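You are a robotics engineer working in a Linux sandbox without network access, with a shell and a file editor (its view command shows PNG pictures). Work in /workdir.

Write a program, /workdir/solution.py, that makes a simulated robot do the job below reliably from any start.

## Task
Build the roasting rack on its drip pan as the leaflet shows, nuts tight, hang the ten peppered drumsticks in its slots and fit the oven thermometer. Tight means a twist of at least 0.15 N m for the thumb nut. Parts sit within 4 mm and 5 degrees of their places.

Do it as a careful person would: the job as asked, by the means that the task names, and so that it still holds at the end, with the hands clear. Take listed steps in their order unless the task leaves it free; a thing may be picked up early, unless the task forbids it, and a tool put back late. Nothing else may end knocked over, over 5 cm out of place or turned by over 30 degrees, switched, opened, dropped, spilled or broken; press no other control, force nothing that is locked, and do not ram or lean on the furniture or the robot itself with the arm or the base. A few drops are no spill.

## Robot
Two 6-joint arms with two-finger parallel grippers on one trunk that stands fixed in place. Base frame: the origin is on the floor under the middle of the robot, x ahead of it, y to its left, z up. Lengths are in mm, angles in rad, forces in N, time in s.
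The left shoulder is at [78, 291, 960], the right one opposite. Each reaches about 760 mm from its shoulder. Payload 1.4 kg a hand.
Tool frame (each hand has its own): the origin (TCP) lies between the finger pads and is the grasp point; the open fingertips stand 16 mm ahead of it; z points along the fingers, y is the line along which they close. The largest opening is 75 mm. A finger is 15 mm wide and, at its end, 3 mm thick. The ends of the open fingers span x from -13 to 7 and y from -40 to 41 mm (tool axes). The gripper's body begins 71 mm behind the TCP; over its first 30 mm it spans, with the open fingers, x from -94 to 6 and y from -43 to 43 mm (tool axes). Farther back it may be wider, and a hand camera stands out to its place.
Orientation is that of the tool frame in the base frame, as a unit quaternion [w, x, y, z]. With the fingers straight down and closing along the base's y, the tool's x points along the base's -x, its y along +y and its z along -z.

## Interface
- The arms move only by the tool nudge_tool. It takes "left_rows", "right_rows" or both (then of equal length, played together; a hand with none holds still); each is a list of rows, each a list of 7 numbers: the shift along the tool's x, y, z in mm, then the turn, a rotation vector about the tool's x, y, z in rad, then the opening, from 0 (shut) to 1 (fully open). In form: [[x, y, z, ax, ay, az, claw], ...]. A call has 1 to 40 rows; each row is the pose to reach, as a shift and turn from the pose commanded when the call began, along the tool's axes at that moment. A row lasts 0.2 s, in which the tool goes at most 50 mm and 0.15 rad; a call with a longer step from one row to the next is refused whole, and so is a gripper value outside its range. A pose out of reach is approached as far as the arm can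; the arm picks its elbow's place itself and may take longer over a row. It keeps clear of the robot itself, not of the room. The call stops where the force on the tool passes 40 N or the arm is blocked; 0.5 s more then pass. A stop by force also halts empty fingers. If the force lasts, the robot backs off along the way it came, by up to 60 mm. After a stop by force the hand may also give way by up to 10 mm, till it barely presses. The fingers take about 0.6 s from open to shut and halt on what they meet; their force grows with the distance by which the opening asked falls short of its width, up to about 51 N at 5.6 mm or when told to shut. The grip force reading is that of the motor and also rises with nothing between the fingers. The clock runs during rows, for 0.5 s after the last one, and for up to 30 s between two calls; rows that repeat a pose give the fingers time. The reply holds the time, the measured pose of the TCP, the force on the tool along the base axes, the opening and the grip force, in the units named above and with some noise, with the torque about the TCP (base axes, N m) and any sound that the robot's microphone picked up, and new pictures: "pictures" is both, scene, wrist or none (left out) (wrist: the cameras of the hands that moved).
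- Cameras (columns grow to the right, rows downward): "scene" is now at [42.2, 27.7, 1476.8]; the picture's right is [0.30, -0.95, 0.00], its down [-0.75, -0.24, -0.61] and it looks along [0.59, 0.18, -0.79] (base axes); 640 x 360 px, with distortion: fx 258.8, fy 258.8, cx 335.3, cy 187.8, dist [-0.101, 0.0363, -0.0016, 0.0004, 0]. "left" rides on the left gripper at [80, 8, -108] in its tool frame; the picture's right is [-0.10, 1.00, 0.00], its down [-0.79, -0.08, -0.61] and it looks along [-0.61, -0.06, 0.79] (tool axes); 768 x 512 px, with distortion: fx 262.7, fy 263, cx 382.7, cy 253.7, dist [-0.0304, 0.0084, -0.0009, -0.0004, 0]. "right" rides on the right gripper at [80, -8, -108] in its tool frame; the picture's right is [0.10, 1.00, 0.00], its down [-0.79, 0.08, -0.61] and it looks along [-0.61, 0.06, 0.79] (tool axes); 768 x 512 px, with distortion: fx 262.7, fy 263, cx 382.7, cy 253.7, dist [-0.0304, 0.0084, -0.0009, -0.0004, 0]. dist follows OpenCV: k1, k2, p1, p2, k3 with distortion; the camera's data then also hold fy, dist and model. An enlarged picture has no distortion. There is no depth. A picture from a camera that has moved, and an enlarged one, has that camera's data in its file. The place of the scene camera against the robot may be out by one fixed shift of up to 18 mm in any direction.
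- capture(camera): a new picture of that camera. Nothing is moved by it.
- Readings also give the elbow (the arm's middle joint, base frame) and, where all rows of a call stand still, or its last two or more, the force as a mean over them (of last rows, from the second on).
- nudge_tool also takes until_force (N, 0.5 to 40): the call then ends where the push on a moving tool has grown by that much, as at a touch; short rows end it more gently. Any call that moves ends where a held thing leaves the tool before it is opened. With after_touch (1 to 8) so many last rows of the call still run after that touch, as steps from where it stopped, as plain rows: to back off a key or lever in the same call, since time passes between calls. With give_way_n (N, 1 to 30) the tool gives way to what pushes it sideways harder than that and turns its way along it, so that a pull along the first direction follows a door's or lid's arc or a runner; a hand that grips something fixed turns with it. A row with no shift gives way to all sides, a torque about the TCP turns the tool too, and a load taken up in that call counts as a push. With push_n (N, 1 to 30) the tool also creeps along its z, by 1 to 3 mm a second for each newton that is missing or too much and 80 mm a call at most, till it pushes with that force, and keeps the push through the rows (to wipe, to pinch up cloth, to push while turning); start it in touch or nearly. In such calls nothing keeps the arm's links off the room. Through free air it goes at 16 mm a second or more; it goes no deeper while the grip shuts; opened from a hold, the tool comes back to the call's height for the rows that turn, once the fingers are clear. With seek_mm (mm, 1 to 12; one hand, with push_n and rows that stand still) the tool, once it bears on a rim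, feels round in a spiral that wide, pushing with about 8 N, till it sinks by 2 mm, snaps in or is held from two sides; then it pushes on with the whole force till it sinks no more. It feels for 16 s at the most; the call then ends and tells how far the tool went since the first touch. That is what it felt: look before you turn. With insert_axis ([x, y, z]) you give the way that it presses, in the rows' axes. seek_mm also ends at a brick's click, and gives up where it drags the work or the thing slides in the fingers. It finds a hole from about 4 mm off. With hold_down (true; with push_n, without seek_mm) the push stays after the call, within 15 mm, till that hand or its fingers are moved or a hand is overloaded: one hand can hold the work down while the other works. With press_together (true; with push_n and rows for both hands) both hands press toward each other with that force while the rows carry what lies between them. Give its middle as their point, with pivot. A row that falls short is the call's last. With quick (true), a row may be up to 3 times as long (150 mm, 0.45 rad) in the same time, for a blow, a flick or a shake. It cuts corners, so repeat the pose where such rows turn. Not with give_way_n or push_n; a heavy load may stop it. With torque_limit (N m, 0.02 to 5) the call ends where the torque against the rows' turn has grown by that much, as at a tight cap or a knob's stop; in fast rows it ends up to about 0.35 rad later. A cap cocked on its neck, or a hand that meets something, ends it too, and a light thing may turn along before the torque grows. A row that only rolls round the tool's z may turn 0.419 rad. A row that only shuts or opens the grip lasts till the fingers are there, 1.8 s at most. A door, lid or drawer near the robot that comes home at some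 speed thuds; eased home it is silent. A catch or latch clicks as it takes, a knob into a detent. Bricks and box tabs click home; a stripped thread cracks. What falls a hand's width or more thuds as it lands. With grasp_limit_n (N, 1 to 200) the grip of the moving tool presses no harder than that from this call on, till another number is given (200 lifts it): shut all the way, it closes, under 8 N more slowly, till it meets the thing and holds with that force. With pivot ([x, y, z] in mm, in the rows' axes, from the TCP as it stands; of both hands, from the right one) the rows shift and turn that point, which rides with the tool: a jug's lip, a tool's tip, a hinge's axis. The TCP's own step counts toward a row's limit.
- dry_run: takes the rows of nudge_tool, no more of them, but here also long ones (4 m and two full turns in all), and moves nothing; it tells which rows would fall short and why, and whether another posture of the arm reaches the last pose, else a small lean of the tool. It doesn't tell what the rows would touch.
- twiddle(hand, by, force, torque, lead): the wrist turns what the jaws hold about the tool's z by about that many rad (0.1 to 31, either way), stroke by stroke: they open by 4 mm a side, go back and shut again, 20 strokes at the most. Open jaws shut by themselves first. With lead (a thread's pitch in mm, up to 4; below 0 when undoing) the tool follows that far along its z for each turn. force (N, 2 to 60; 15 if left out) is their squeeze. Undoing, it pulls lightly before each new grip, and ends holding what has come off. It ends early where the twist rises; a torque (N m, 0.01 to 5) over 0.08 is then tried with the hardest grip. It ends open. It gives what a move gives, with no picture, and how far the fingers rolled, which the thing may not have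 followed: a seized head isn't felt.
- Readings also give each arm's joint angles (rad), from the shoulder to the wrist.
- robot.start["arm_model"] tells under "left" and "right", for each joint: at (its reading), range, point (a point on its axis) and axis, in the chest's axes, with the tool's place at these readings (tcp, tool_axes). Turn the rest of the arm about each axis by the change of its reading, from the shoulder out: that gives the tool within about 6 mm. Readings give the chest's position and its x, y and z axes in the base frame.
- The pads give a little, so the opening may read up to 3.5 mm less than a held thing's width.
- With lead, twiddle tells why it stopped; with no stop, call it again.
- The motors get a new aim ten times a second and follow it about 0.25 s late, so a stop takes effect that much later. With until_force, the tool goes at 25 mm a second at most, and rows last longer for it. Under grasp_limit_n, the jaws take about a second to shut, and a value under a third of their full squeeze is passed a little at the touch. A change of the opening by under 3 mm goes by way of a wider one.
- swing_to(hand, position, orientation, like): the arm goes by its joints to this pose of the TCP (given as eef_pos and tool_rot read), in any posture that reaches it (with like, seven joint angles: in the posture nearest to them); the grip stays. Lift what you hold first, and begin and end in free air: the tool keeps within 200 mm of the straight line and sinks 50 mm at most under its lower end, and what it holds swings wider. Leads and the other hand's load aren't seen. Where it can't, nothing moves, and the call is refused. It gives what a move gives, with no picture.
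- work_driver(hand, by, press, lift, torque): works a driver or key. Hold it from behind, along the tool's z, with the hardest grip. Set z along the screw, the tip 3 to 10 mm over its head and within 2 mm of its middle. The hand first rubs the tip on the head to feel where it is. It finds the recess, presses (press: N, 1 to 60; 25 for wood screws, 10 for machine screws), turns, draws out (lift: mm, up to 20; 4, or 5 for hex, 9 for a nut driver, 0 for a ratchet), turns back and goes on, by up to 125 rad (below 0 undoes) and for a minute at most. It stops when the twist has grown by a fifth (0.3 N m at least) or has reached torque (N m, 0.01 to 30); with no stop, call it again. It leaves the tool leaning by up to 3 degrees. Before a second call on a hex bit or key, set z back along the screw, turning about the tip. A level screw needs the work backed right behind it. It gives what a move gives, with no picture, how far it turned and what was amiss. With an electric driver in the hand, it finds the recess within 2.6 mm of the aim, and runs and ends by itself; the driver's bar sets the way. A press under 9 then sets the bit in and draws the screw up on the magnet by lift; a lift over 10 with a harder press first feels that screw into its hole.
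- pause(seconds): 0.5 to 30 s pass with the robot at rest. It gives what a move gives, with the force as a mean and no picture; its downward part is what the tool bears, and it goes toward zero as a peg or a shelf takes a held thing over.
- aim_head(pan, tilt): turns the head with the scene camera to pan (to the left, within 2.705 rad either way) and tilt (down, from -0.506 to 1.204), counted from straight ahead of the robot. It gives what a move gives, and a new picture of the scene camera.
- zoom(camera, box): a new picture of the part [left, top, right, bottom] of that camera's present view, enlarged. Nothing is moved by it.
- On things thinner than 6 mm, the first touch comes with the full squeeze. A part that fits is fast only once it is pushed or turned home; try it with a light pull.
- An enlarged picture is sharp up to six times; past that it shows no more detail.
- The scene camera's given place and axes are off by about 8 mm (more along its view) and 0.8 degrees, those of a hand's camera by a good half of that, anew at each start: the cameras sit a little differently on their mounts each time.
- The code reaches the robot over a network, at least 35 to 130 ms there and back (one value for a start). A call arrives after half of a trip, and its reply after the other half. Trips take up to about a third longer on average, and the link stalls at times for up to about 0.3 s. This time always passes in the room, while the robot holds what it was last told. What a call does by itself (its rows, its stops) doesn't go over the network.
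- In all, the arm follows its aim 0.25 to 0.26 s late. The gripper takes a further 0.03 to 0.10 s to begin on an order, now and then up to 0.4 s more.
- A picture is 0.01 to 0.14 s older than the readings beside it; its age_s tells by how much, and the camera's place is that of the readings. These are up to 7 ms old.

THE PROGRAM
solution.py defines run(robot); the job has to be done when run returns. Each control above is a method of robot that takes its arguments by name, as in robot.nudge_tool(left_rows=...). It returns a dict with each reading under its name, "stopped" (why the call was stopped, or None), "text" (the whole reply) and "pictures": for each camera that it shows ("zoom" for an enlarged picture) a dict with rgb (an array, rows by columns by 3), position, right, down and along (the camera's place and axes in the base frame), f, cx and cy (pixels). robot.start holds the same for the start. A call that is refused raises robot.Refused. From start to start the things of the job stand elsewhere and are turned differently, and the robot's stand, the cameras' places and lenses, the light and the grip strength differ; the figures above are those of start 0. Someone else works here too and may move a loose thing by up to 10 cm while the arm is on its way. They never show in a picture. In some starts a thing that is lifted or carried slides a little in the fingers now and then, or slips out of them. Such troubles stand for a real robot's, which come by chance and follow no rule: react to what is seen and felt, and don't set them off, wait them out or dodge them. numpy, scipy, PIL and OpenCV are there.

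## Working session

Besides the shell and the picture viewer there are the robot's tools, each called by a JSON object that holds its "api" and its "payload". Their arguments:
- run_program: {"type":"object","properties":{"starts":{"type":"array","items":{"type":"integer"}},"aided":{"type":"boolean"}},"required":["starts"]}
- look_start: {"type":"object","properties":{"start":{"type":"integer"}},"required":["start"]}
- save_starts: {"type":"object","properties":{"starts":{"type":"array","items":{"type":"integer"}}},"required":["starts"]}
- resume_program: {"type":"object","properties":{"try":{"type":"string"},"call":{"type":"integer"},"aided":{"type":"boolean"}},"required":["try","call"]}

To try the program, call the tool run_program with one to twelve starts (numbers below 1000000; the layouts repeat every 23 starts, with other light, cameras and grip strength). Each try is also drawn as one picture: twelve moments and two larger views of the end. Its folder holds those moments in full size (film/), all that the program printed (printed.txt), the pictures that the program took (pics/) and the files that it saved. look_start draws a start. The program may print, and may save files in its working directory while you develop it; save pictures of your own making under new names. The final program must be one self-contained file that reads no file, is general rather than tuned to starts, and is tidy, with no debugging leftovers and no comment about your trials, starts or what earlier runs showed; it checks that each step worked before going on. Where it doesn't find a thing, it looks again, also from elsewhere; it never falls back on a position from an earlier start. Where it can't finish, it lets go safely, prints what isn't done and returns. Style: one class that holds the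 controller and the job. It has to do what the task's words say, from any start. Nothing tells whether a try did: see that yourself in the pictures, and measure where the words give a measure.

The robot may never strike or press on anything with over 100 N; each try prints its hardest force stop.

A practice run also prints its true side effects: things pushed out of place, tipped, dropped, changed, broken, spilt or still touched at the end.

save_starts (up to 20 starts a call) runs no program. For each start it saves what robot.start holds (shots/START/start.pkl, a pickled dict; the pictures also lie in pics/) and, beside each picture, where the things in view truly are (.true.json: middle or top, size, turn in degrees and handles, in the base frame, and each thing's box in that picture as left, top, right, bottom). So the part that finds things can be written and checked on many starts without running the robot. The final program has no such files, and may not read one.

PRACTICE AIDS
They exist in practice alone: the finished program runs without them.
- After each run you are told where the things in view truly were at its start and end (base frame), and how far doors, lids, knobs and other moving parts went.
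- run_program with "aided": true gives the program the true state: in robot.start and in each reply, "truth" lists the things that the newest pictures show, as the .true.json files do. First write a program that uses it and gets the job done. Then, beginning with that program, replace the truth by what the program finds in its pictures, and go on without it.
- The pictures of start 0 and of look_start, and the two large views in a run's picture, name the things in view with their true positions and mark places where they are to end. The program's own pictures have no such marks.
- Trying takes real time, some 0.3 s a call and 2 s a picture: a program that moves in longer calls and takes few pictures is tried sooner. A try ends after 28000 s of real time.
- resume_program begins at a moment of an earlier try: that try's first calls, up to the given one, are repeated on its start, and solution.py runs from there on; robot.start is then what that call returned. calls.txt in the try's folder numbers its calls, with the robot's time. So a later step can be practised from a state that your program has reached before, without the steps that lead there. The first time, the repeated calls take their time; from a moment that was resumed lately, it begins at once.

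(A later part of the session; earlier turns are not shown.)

```bash
cd /workdir; ls; wc -l src/*; cat src/a_geo.py src/b_vis.py
```

```text
dev
pics
runs
shots
solution.py
src
start0
   261 src/a_geo.py
   184 src/b_vis.py
   310 src/c_parts.py
   285 src/d_arm.py
   248 src/e_look.py
   203 src/f_find.py
   378 src/g_handle.py
   141 src/h_job.py
     4 src/z_run.py
  2014 total
"""Builds the drumstick roaster: legs, plate, thumb nuts, drumsticks and thermometer.

All places are kept in the site frame: its origin lies on the floor under the middle of the drip
pan, x runs along the pan away from the robot and z points up. Lengths are in mm, angles in rad.
Every hand picture is matched to the edges of the kit, which keeps a model of each arm's errors
up to date; moves are planned through that model against boxes that stand for the things around.
"""
from contextlib import suppress
from types import SimpleNamespace as Record

import cv2
import numpy as np
from scipy.sparse.csgraph import dijkstra
from scipy.spatial.transform import Rotation

DEG = np.pi / 180
UP = np.array([0., 0., 1.])
HANDS = ("left", "right")

# The arm: six joints, mirrored so that both arms share one set of equations.
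MIRROR = {"left": -1, "right": 1}
SHOULDER = {"left": np.array([60., 300., 960.]), "right": np.array([60., -300., 960.])}
JOINT_AXES = (2, 1, 1, 1, 0, 2)
JOINT_OFFSETS = np.array([[0, 0, 0], [20, 0, 0], [0, 0, 264], [-60, 0, 245], [0, 0, 74], [0, 0, 0.]])
TOOL_OFFSET = np.array([44, 0, 166.3])
FOREARM, FOREARM_BEND = np.hypot(60, 245), np.arctan2(60, 245)
JOINT_LOW = np.array([-2.583, -1.535, FOREARM_BEND + 0.2, -1.535, -1.535, -2.059])
JOINT_HIGH = np.array([2.583, 2.059, 3.054, 1.535, 1.535, 2.059])
LINK_MASSES = ((1, 1.47, (0, 0, 132)), (2, 0.98, (-30, 0, 122)), (3, 0.47, (0, 0, 37)),
               (4, 0.4, (0, 0, 20)), (5, 0.5, (5, 0, 85)))
FULL_OPENING, JAW_ROOM, REGRASP_COST = 75.0, 16.0, 1.5
CAMERA_AXIS = np.array([-0.61, 0, 0.79])

# The arm's errors, as (usual value, spread). Per joint, in degrees: offset, sag per N m, slack
# that gravity takes up, slack behind the motor, and a part that changes from pose to pose.
# Then the shift of the shoulder, and the shift and turn of the camera on its mount.
ERROR_PRIOR = np.hstack([
    np.array([[0, -0.7, 0.7, 0.7, 0, 0], [1.0, 0.8, 0.8, 2.5, 1.5, 2.5]]) * DEG,
    np.array([[0, 0.07, -0.05, 0.5, 1, 0], [0, 0.02, 0.15, 0.3, 1.5, 0]]) * DEG,
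    np.array([[0, 0, 0, 0.12, 0.15, 0.6], [0, 0, 0, 0.1, 0.25, 0.5]]) * DEG,
    np.array([[-0.14, -0.07, -0.03, -0.03, -0.1, -0.07], [0.04, 0.04, 0.03, 0.03, 0.04, 0.04]]) * DEG,
    np.array([[0, 0, 0, 0, 0, 0], [0.07, 0.06, 0.08, 0.12, 0.15, 0.2]]) * DEG,
    [[0, 0, 0], [14, 12, 7]],
    [[0, 0, 0], [4, 4, 4]],
    np.array([[0, 0, 0], [0.5, 0.5, 0.5]]) * DEG])
PASSING, SHOULDER_SHIFT, MOUNT = slice(24, 30), slice(30, 33), slice(33, 39)

# Postures for measuring them: degrees aside from the pan, reach, height, and the lean, roll and tilt of the hand.
VIEWPOINTS = np.array([[0, 330, 1010, 5, 0, 0], [25, 380, 990, 12, 55, 0], [-5, 330, 990, 5, -50, 0],
                       [15, 470, 985, 40, 10, 0], [30, 330, 980, 0, 20, 25], [0, 400, 985, 20, -10, -20]])
HEAD = np.array([20., 0, 1480])

# The kit.
TABLE_TOP, MAT_TOP, PAN_FLOOR, PAN_RIM, SOCKET_TOP = 740.0, 749.8, 754.0, 768.8, 779.1
MAT_HALF, PAN_HALF, PLATE_HALF = (170, 440), (166.5, 92.5), (158, 70)
CORNERS = np.array([[143., 45], [143, -45], [-143, 45], [-143, -45]])
HOLES = np.c_[CORNERS, np.zeros(4)]
LEG_HALF, LEG_LENGTH, STUD_LENGTH = 6.0, 150.0, 16.0
PLATE_THICKNESS, BOSS_RADIUS, BOSS_HEIGHT = 3.0, 12.0, 27.0
PLATE_TOP = PAN_FLOOR + LEG_LENGTH + PLATE_THICKNESS
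SLOTS, SLOT_SEAT = np.array([108., 54, 0, -54, -108]), 44.5
KNUCKLE, STEM_LENGTH = 8.0, 68.0
THREAD_LENGTH, NUT_HEIGHT, NUT_OPENING = 6.3, 15.0, 39.0
TABLE = (-210, -590), (350, 520)
MAT_COLOUR = np.array([1.61, 1, 0.96])

# Turning a nut: the radius on which a fingertip circles on it and its push, then the squeeze of the last strokes,
# and the twist, in N m over the arm's own friction, that they must meet.
FINGERTIP = np.array([6., 0, 15.3])
CRANK_RADIUS, CRANK_PUSH, STROKE_SQUEEZE, TIGHT_TWIST = 7.5, 8.0, 35, 0.24
# The ground is taken to lie a little lower than it does, so that fingertips may brush it.
BRUSH, ATTEMPTS = 3.5, 8


def frame(origin=(0, 0, 0), axes=np.eye(3)):
    """Pose matrices from origins and axes, of which either may be a stack."""
    origin, axes = np.asarray(origin, float), np.asarray(axes, float)
    pose = np.zeros(np.broadcast_shapes(origin.shape[:-1], axes.shape[:-2]) + (4, 4))
    pose[..., :3, :3], pose[..., :3, 3], pose[..., 3, 3] = axes, origin, 1
    return pose


def inverse(pose):
    return np.linalg.inv(pose)


def placed(pose, points):
    return np.asarray(points, float) @ np.swapaxes(pose[..., :3, :3], -1, -2) + pose[..., None, :3, 3]


def turn(vector):
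    vector = np.array(vector, float)
    return Rotation.from_rotvec(vector.reshape(-1, 3)).as_matrix().reshape(vector.shape + (3,))


def turn_of(axes):
    return Rotation.from_matrix(axes).as_rotvec()


def spin(axis, angle):
    """Turns about the x, y or z axis."""
    i, j = (axis + 1) % 3, (axis + 2) % 3
    axes = np.zeros(np.shape(angle) + (3, 3))
    axes[..., axis, axis] = 1
    axes[..., i, i] = axes[..., j, j] = np.cos(angle)
    axes[..., j, i], axes[..., i, j] = np.sin(angle), -np.sin(angle)
    return axes


def shifted(pose, shift):
    return frame(pose[..., :3, 3] + shift, pose[..., :3, :3])


def nudged(pose, change):
    """The pose shifted, and turned about its own origin, along the outer axes."""
    return frame(pose[:3, 3] + change[:3], turn(change[3:6]) @ pose[:3, :3])


def difference(goal, pose):
    return np.r_[goal[:3, 3] - pose[:3, 3], turn_of(goal[:3, :3] @ pose[:3, :3].T)]


def between(start, goal, count):
    change = difference(goal, start)
    return np.array([nudged(start, change * k / count) for k in range(1, count + 1)])


def pointing(heading, lean):
    """Tool axes with level jaws: the fingers point down, leant forward along the heading."""
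    return spin(2, heading) @ spin(1, np.pi - np.asarray(lean))


def heading_of(tool):
    return np.arctan2(-tool[0, 1], tool[1, 1])


def unit(vectors):
    return vectors / np.maximum(np.linalg.norm(vectors, axis=-1, keepdims=True), 1e-9)


def grid(*values):
    return [column.ravel() for column in np.meshgrid(*values, indexing="ij")]


def link_frames(joints):
    """The frames of the six links and the tool, from the shoulder."""
    frames, pose = [], np.eye(4)
    for k in range(6):
        pose = pose @ frame(JOINT_OFFSETS[k], spin(JOINT_AXES[k], joints[..., k]))
        frames.append(pose)
    return frames + [pose @ frame(TOOL_OFFSET)]


def joints_for(tool):
    """The joint angles for tool poses given from the shoulder; NaN where out of reach."""
    wrist = tool[..., :3, 3] - tool[..., :3, :3] @ TOOL_OFFSET
    swing = np.arctan2(wrist[..., 1], wrist[..., 0])
    axes = spin(2, -swing) @ tool[..., :3, :3]
    pitch = (np.arctan2(axes[..., 0, 2], axes[..., 2, 2]) + np.pi / 4) % (2 * np.pi) - np.pi / 4
    out = np.hypot(wrist[..., 0], wrist[..., 1]) - 20 - 74 * np.sin(pitch)
    height = wrist[..., 2] - 74 * np.cos(pitch)
    cosine = (out ** 2 + height ** 2 - 264 ** 2 - FOREARM ** 2) / (2 * 264 * FOREARM)
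    bend = np.arccos(np.where(np.abs(cosine) <= 1, cosine, np.nan))
    upper = np.arctan2(out, height) - np.arctan2(FOREARM * np.sin(bend), 264 + FOREARM * cosine)
    elbow = bend + FOREARM_BEND
    return np.stack([swing, upper, elbow, pitch - upper - elbow, -np.arcsin(np.clip(axes[..., 1, 2], -1, 1)),
                     np.arctan2(axes[..., 1, 0], axes[..., 1, 1])], -1)


def joint_margin(joints):
    return np.nan_to_num(np.minimum(joints - JOINT_LOW, JOINT_HIGH - joints).min(-1), nan=-1)


def gravity_torques(joints, load):
    frames = link_frames(joints)
    torques = np.zeros(joints.shape)
    for link, mass, centre in LINK_MASSES + ((6, load, (0, 0, 0)),):
        centre = placed(frames[link], [centre])[..., 0, :]
        for k in range(min(link, 5) + 1):
            moment = np.cross(centre - frames[k][..., :3, 3], -9.81e-3 * mass * UP)
            torques[..., k] += (moment * frames[k][..., :3, JOINT_AXES[k]]).sum(-1)
    return torques


def friction_play(torques):
    """How far each joint trails its command while it moves."""
    return np.array([3, 4.5, 6, 8, 8, 7]) * 1e-3 + np.abs(torques) * np.array([0, 0.9, 0.9, 1.5, 0, 0]) * 1e-3


def load_lead(joints, load):
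    """How far a load pulls each joint from its command."""
    return (gravity_torques(joints, 0) - gravity_torques(joints, load)) / np.array([150, 150, 130, 80, 40, 40])


def balls_along(start, end, radius, count):
    return np.c_[np.linspace(start, end, count), np.full(count, radius)]


def gripper_balls(hand, opening):
    """Balls (x, y, z, radius) that fill the hand, in the tool frame."""
    balls = []
    for z, thickness, back, count in ((14, 3.4, -5, 3), (8, 4, -10, 3), (2, 5, -16, 4), (-5, 7, -22, 4),
                                      (-13, 9, -29, 4), (-22, 13, -37, 4), (-33, 18, -50, 4), (-52, 32, -92, 4)):
        radius = thickness / 2
        for y in (-opening / 2 - radius, opening / 2 + radius):
            balls.append(balls_along((6 - radius, y, z), (back + radius, y, z), radius, count))
    balls += [balls_along((-80, y, -84), (-8, y, -84), 17, 4) for y in (-30, 0, 30)]
    balls += [balls_along((-44, 0, -112), (-44, 0, -166), 32, 3), balls_along((-4, 0, -120), (64, 0, -120), 9, 6),
              [[85, -8 * MIRROR[hand], -116, 17]]]
    return np.vstack(balls)


ARM_BALLS = ((2, balls_along((-55, 0, 30), (-60, 0, 245), 42, 5)),
             (3, np.array([[0, 0, 37, 38], [-58, 0, 74, 40], [-20, 0, 74, 36]])))


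def box(pose, half, radius=0.0):
    """An obstacle: a box of these half sizes, swollen by a radius."""
    extent = np.abs(pose[:3, :3]) @ half + radius
    return Record(into=inverse(pose), half=np.array(half, float), radius=radius, low=pose[:3, 3] - extent, high=pose[:3, 3] + extent)


def corners_of(low, high):
    return np.array(grid(*zip(low, high)), float).T


def block(low, high, pose=np.eye(4)):
    low, high = np.array(low, float), np.array(high, float)
    return box(pose @ frame((low + high) / 2), (high - low) / 2)


def robot_boxes(chest):
    """The trunk and the neck, from a pose midway between the shoulders."""
    return [box(chest @ frame((-60, 0, -260)), (150, 380, 270)), box(chest @ frame((-60, 0, 240)), (90, 60, 400))]


def distances(points, boxes, most=75.0):
    """From each point, of a list or a stack of lists, to the nearest box."""
    nearest = np.full(points.shape[:-1], most)
    lists = points.reshape(-1, *points.shape[-2:])
    low, high = lists.min(0, initial=1e4) - most, lists.max(0, initial=-1e4) + most
    for each in boxes:
        near = ((high > each.low) & (low < each.high)).all(1)
        if near.any():
            excess = np.abs(points[..., near, :] @ each.into[:3, :3].T + each.into[:3, 3]) - each.half
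            outside, deepest = np.maximum(excess, 0), np.maximum(np.maximum(excess[..., 0], excess[..., 1]), excess[..., 2])
            gap = np.sqrt(np.einsum("...i,...i", outside, outside)) + np.minimum(deepest, 0) - each.radius
            nearest[..., near] = np.minimum(nearest[..., near], gap)
    return nearest


def in_sight(eye, points, boxes):
    """Which points no box hides from the eye."""
    if not len(boxes):
        return np.ones(len(points), bool)
    into, reach = np.array([each.into for each in boxes]), np.array([[each.half + each.radius] for each in boxes])
    start = placed(into, [eye])
    span = placed(into, points) - start + 1e-9
    first, second = (-reach - start) / span, (reach - start) / span
    enter, leave = np.minimum(first, second).max(2), np.maximum(first, second).min(2)
    return ~((enter < leave) & (leave > 0) & (enter < 1 - 4 / np.linalg.norm(span, axis=2))).any(0)

# Edges are arrays of rows (x, y, z, and the edge's direction there).

def line_edges(start, end, count):
    start, end = np.array(start, float), np.array(end, float)
    along = (np.arange(count)[:, None] + 0.5) / count
    return np.hstack([start + (end - start) * along, np.tile((end - start) / np.linalg.norm(end - start), (count, 1))])


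def polygon_edges(corners, z, step):
    corners = np.c_[corners, np.full(len(corners), z)]
    return np.vstack([line_edges(a, b, max(1, round(np.linalg.norm(b - a) / step)))
                      for a, b in zip(corners, np.roll(corners, -1, 0))])


def arc_edges(centre, radius, angles):
    outward = np.c_[np.cos(angles), np.sin(angles), np.zeros(len(angles))]
    return np.hstack([centre + radius * outward, np.cross(UP, outward)])


def ring_edges(centre, radius, count):
    return arc_edges(centre, radius, np.arange(count) * 2 * np.pi / count)


def rectangle_edges(centre, half, step, rounding=0):
    """The anticlockwise outline of a level rectangle."""
    edges = []
    for k in range(4):
        a, b = half if k % 2 == 0 else half[::-1]
        side = [line_edges((a, rounding - b, 0), (a, b - rounding, 0), max(2, round(2 * (b - rounding) / step)))]
        if rounding:
            side.append(arc_edges((a - rounding, b - rounding, 0), rounding, np.array([15, 45, 75]) * DEG))
        edges.append(edges_at(frame(centre, spin(2, k * np.pi / 2)), np.vstack(side)))
    return np.vstack(edges)


def edges_at(pose, edges):
    return np.concatenate([placed(pose, edges[:, :3]), edges[:, 3:] @ np.swapaxes(pose[..., :3, :3], -1, -2)], -1)


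def faces(eye, edges):
    """For an anticlockwise level outline: where the wall under it faces the eye."""
    return ((eye - edges[:, :3]) * np.cross(edges[:, 3:], UP)).sum(1) > 0


def plate_outline(step):
    """The plate's top face, with its middle at the origin."""
    side = [(-158, -70)]
    for x in SLOTS[::-1]:
        side += [(x - 13.5, -70), (x - 9, -62), (x - 9, -34), (x + 9, -34), (x + 9, -62), (x + 13.5, -70)]
    side = np.array(side + [(158, -70)])
    return polygon_edges(np.vstack([side, -side]), 0, step)


def camera_pose(picture):
    axes = np.array([picture["right"], picture["down"], picture["along"]], float).T
    return frame(picture["position"], Rotation.from_matrix(axes).as_matrix())


def make_view(picture, pose, gains=1.0):
    """An undistorted picture with its camera, and a soft copy with these gains on its colours."""
    image, focal = np.ascontiguousarray(picture["rgb"]), picture["f"]
    centre = np.array([picture["cx"], picture["cy"]], float)
    if picture.get("dist") is not None:
        ideal = np.array([[focal, 0, centre[0]], [0, focal, centre[1]], [0, 0, 1]])
        lens = ideal.copy()
        lens[1, 1] = picture.get("fy", focal)
        image = cv2.undistort(image, lens, np.array(picture["dist"], float), None, ideal)
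    return Record(image=image, soft=cv2.GaussianBlur(image * np.float32(gains), (0, 0), 0.8), focal=focal, centre=centre,
                  pose=pose, scale=max(1, focal / 263) ** 0.7, mask=np.zeros(image.shape[:2], np.uint8))


def project(view, points):
    local = (points - view.pose[:3, 3]) @ view.pose[:3, :3]
    return view.centre + view.focal * local[..., :2] / np.maximum(local[..., 2:], 1e-3)


def sample(image, pixels):
    flat = np.clip(pixels, -9, 9999).reshape(-1, 2).astype(np.float32)
    rows = np.resize(flat, (len(flat) // 1000 + 1, 1000, 2))
    values = cv2.remap(image, rows, None, cv2.INTER_LINEAR, borderMode=cv2.BORDER_REPLICATE)
    return values.reshape((-1,) + image.shape[2:])[:len(flat)].reshape(pixels.shape[:-1] + image.shape[2:])


def in_view(view, pixels, border=3):
    height, width = view.image.shape[:2]
    inside = ((pixels > border) & (pixels < np.array([width, height]) - 1 - border)).all(-1)
    return inside if view.mask is None else inside & (sample(view.mask, pixels) == 0)


def project_edges(view, edges):
    """The pixels of edges, and unit normals that point to their right as seen in the picture."""
    pixels = project(view, edges[..., :3])
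    along = project(view, edges[..., :3] + 0.3 * edges[..., 3:]) - pixels
    return pixels, unit(along)[..., ::-1] * [-1, 1]


def thinned(view, edges):
    """The edges in view, without those that crowd together in the picture."""
    pixels = project(view, edges[:, :3])
    first = np.unique(pixels // 5, axis=0, return_index=True)[1]
    return edges[first[in_view(Record(image=view.image, mask=None), pixels[first], -40)]]


def match_edges(view, edges, reach):
    """For each edge, the strongest step in colour within reach of it."""
    reach = np.ceil(reach * view.scale)
    pixels, normals = project_edges(view, edges)
    seen = in_view(view, pixels, reach + 2)
    offsets = np.arange(-reach - 1, reach + 1.01, 0.5)
    across = pixels[:, None] + offsets[:, None] * normals[:, None]
    profile = sum(sample(view.soft, across + k * normals[:, None, ::-1] * [1, -1]) for k in (-1.5, 0, 1.5)) / 3
    steps, offsets = np.linalg.norm(profile[:, 2:] - profile[:, :-2], axis=2), offsets[1:-1]
    best = np.clip(np.argmax(steps * np.exp(-0.5 * (offsets / reach) ** 2), 1), 1, len(offsets) - 2)
    before, peak, after = (steps[np.arange(len(best)), best + k] for k in (-1, 0, 1))
    offset = offsets[best] + 0.5 * np.clip(0.5 * (before - after) / np.minimum(before - 2 * peak + after, -1e-6), -1, 1)
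    return pixels + normals * offset[:, None], normals, seen, seen & (peak > 4) & (np.abs(offset) < reach - 0.5)


def fit_edges(views, shape, spread, reaches=(6, 3, 2), start=None):
    """Finds the parameters at which shape(parameters, view) lies on the edges in the views.

    The spread is that of the parameters about zero, as deviations or as a covariance."""
    spread = np.asarray(spread, float)
    covariance = spread if spread.ndim == 2 else np.diag(spread ** 2)
    prior, probes = np.linalg.inv(covariance), np.diag(np.sqrt(np.diag(covariance)) * 1e-3)
    values = np.zeros(len(prior)) if start is None else np.array(start, float)
    for reach in reaches:
        matches = [match_edges(view, shape(values, view), reach) for view in views]

        def misses(at):
            return np.concatenate([((project(view, shape(at, view)[:, :3]) - pixels) * normals).sum(1)[found] / view.scale
                                   for view, (pixels, normals, _, found) in zip(views, matches)])

        miss = misses(values)
        slopes = np.array([(misses(values + probe) - miss) / probe.sum() for probe in probes]).T
        step = np.zeros(len(values))
        for width in np.geomspace(reach / 2, max(0.3, reach / 6), 6):
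            weights = 1 / (1 + ((miss + slopes @ step) / width) ** 2) / (0.1 + len(miss) / 200)
            information = slopes.T @ (slopes * weights[:, None])
            step = -np.linalg.solve(information + prior, slopes.T @ (weights * miss) + prior @ values)
        values = values + step
    hits = int((np.abs(miss + slopes @ step) < 0.9).sum())
    return Record(values=values, covariance=np.linalg.inv(information + prior), hits=hits,
                  share=hits / max(1, sum(match[2].sum() for match in matches)))


def redness(view):
    """A picture that is light on the mat, and dark on wood, which is more yellow, and on grey."""
    return 500 * np.clip(cv2.GaussianBlur(np.log(view.soft + 10) @ np.float32([1, -2, 1]), (0, 0), 1), 0.1, 0.3)[..., None]


def finger_edges(opening):
    """The outline of both fingers as the hand's camera sees it, in the tool frame."""
    edges = np.vstack([line_edges((6.3, 2.3, 15), (7, 7.4, -14.4), 10)[:-1], line_edges((7, 7.4, -14.4), (8.2, 23.5, -54.7), 12)[1:-3],
                       line_edges((7, 0.25, 14.8), (-5.6, -0.3, 16.2), 4), line_edges((-5.6, -0.3, 16.2), (-41, 1.2, -25), 14)[1:],
                       [[6.1, 1.8, 15.4, 0, 1, 0]]]) + [0, opening / 2, 0, 0, 0, 0]
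    return np.vstack([edges, edges * [1, -1, 1, 1, -1, 1]])


def edge_field(image, blur):
    """Where a picture has steps in colour, and their direction as a doubled angle."""
    down, across = np.gradient(image, axis=(0, 1))
    strength = (down ** 2 + across ** 2).sum(2) + 64
    field = np.dstack([(across ** 2 - down ** 2).sum(2) / strength, 2 * (across * down).sum(2) / strength])
    return cv2.GaussianBlur(field, (0, 0), blur)


def edge_scores(view, field, edges):
    """For stacks of edges: how much of each stack lies along steps in colour."""
    scores = []
    for part in np.array_split(edges, len(edges) // 2000 + 1):
        pixels, normals = project_edges(view, part)
        doubled = np.stack([normals[..., 0] ** 2 - normals[..., 1] ** 2, 2 * normals[..., 0] * normals[..., 1]], -1)
        scores.append(((sample(field, pixels) * doubled).sum(-1) * in_view(view, pixels)).mean(-1))
    return np.concatenate(scores)


def cover(mask, view, centres, radii):
    """Marks what these balls hide."""
    depths = (centres - view.pose[:3, 3]) @ view.pose[:3, 2]
    for pixel, radius in zip(project(view, centres[depths > 0]), (view.focal * radii / np.maximum(depths, 30))[depths > 0]):
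        cv2.circle(mask, tuple(int(v) for v in np.clip(pixel, -5000, 5000)), int(radius), 255, -1)
    return mask
```

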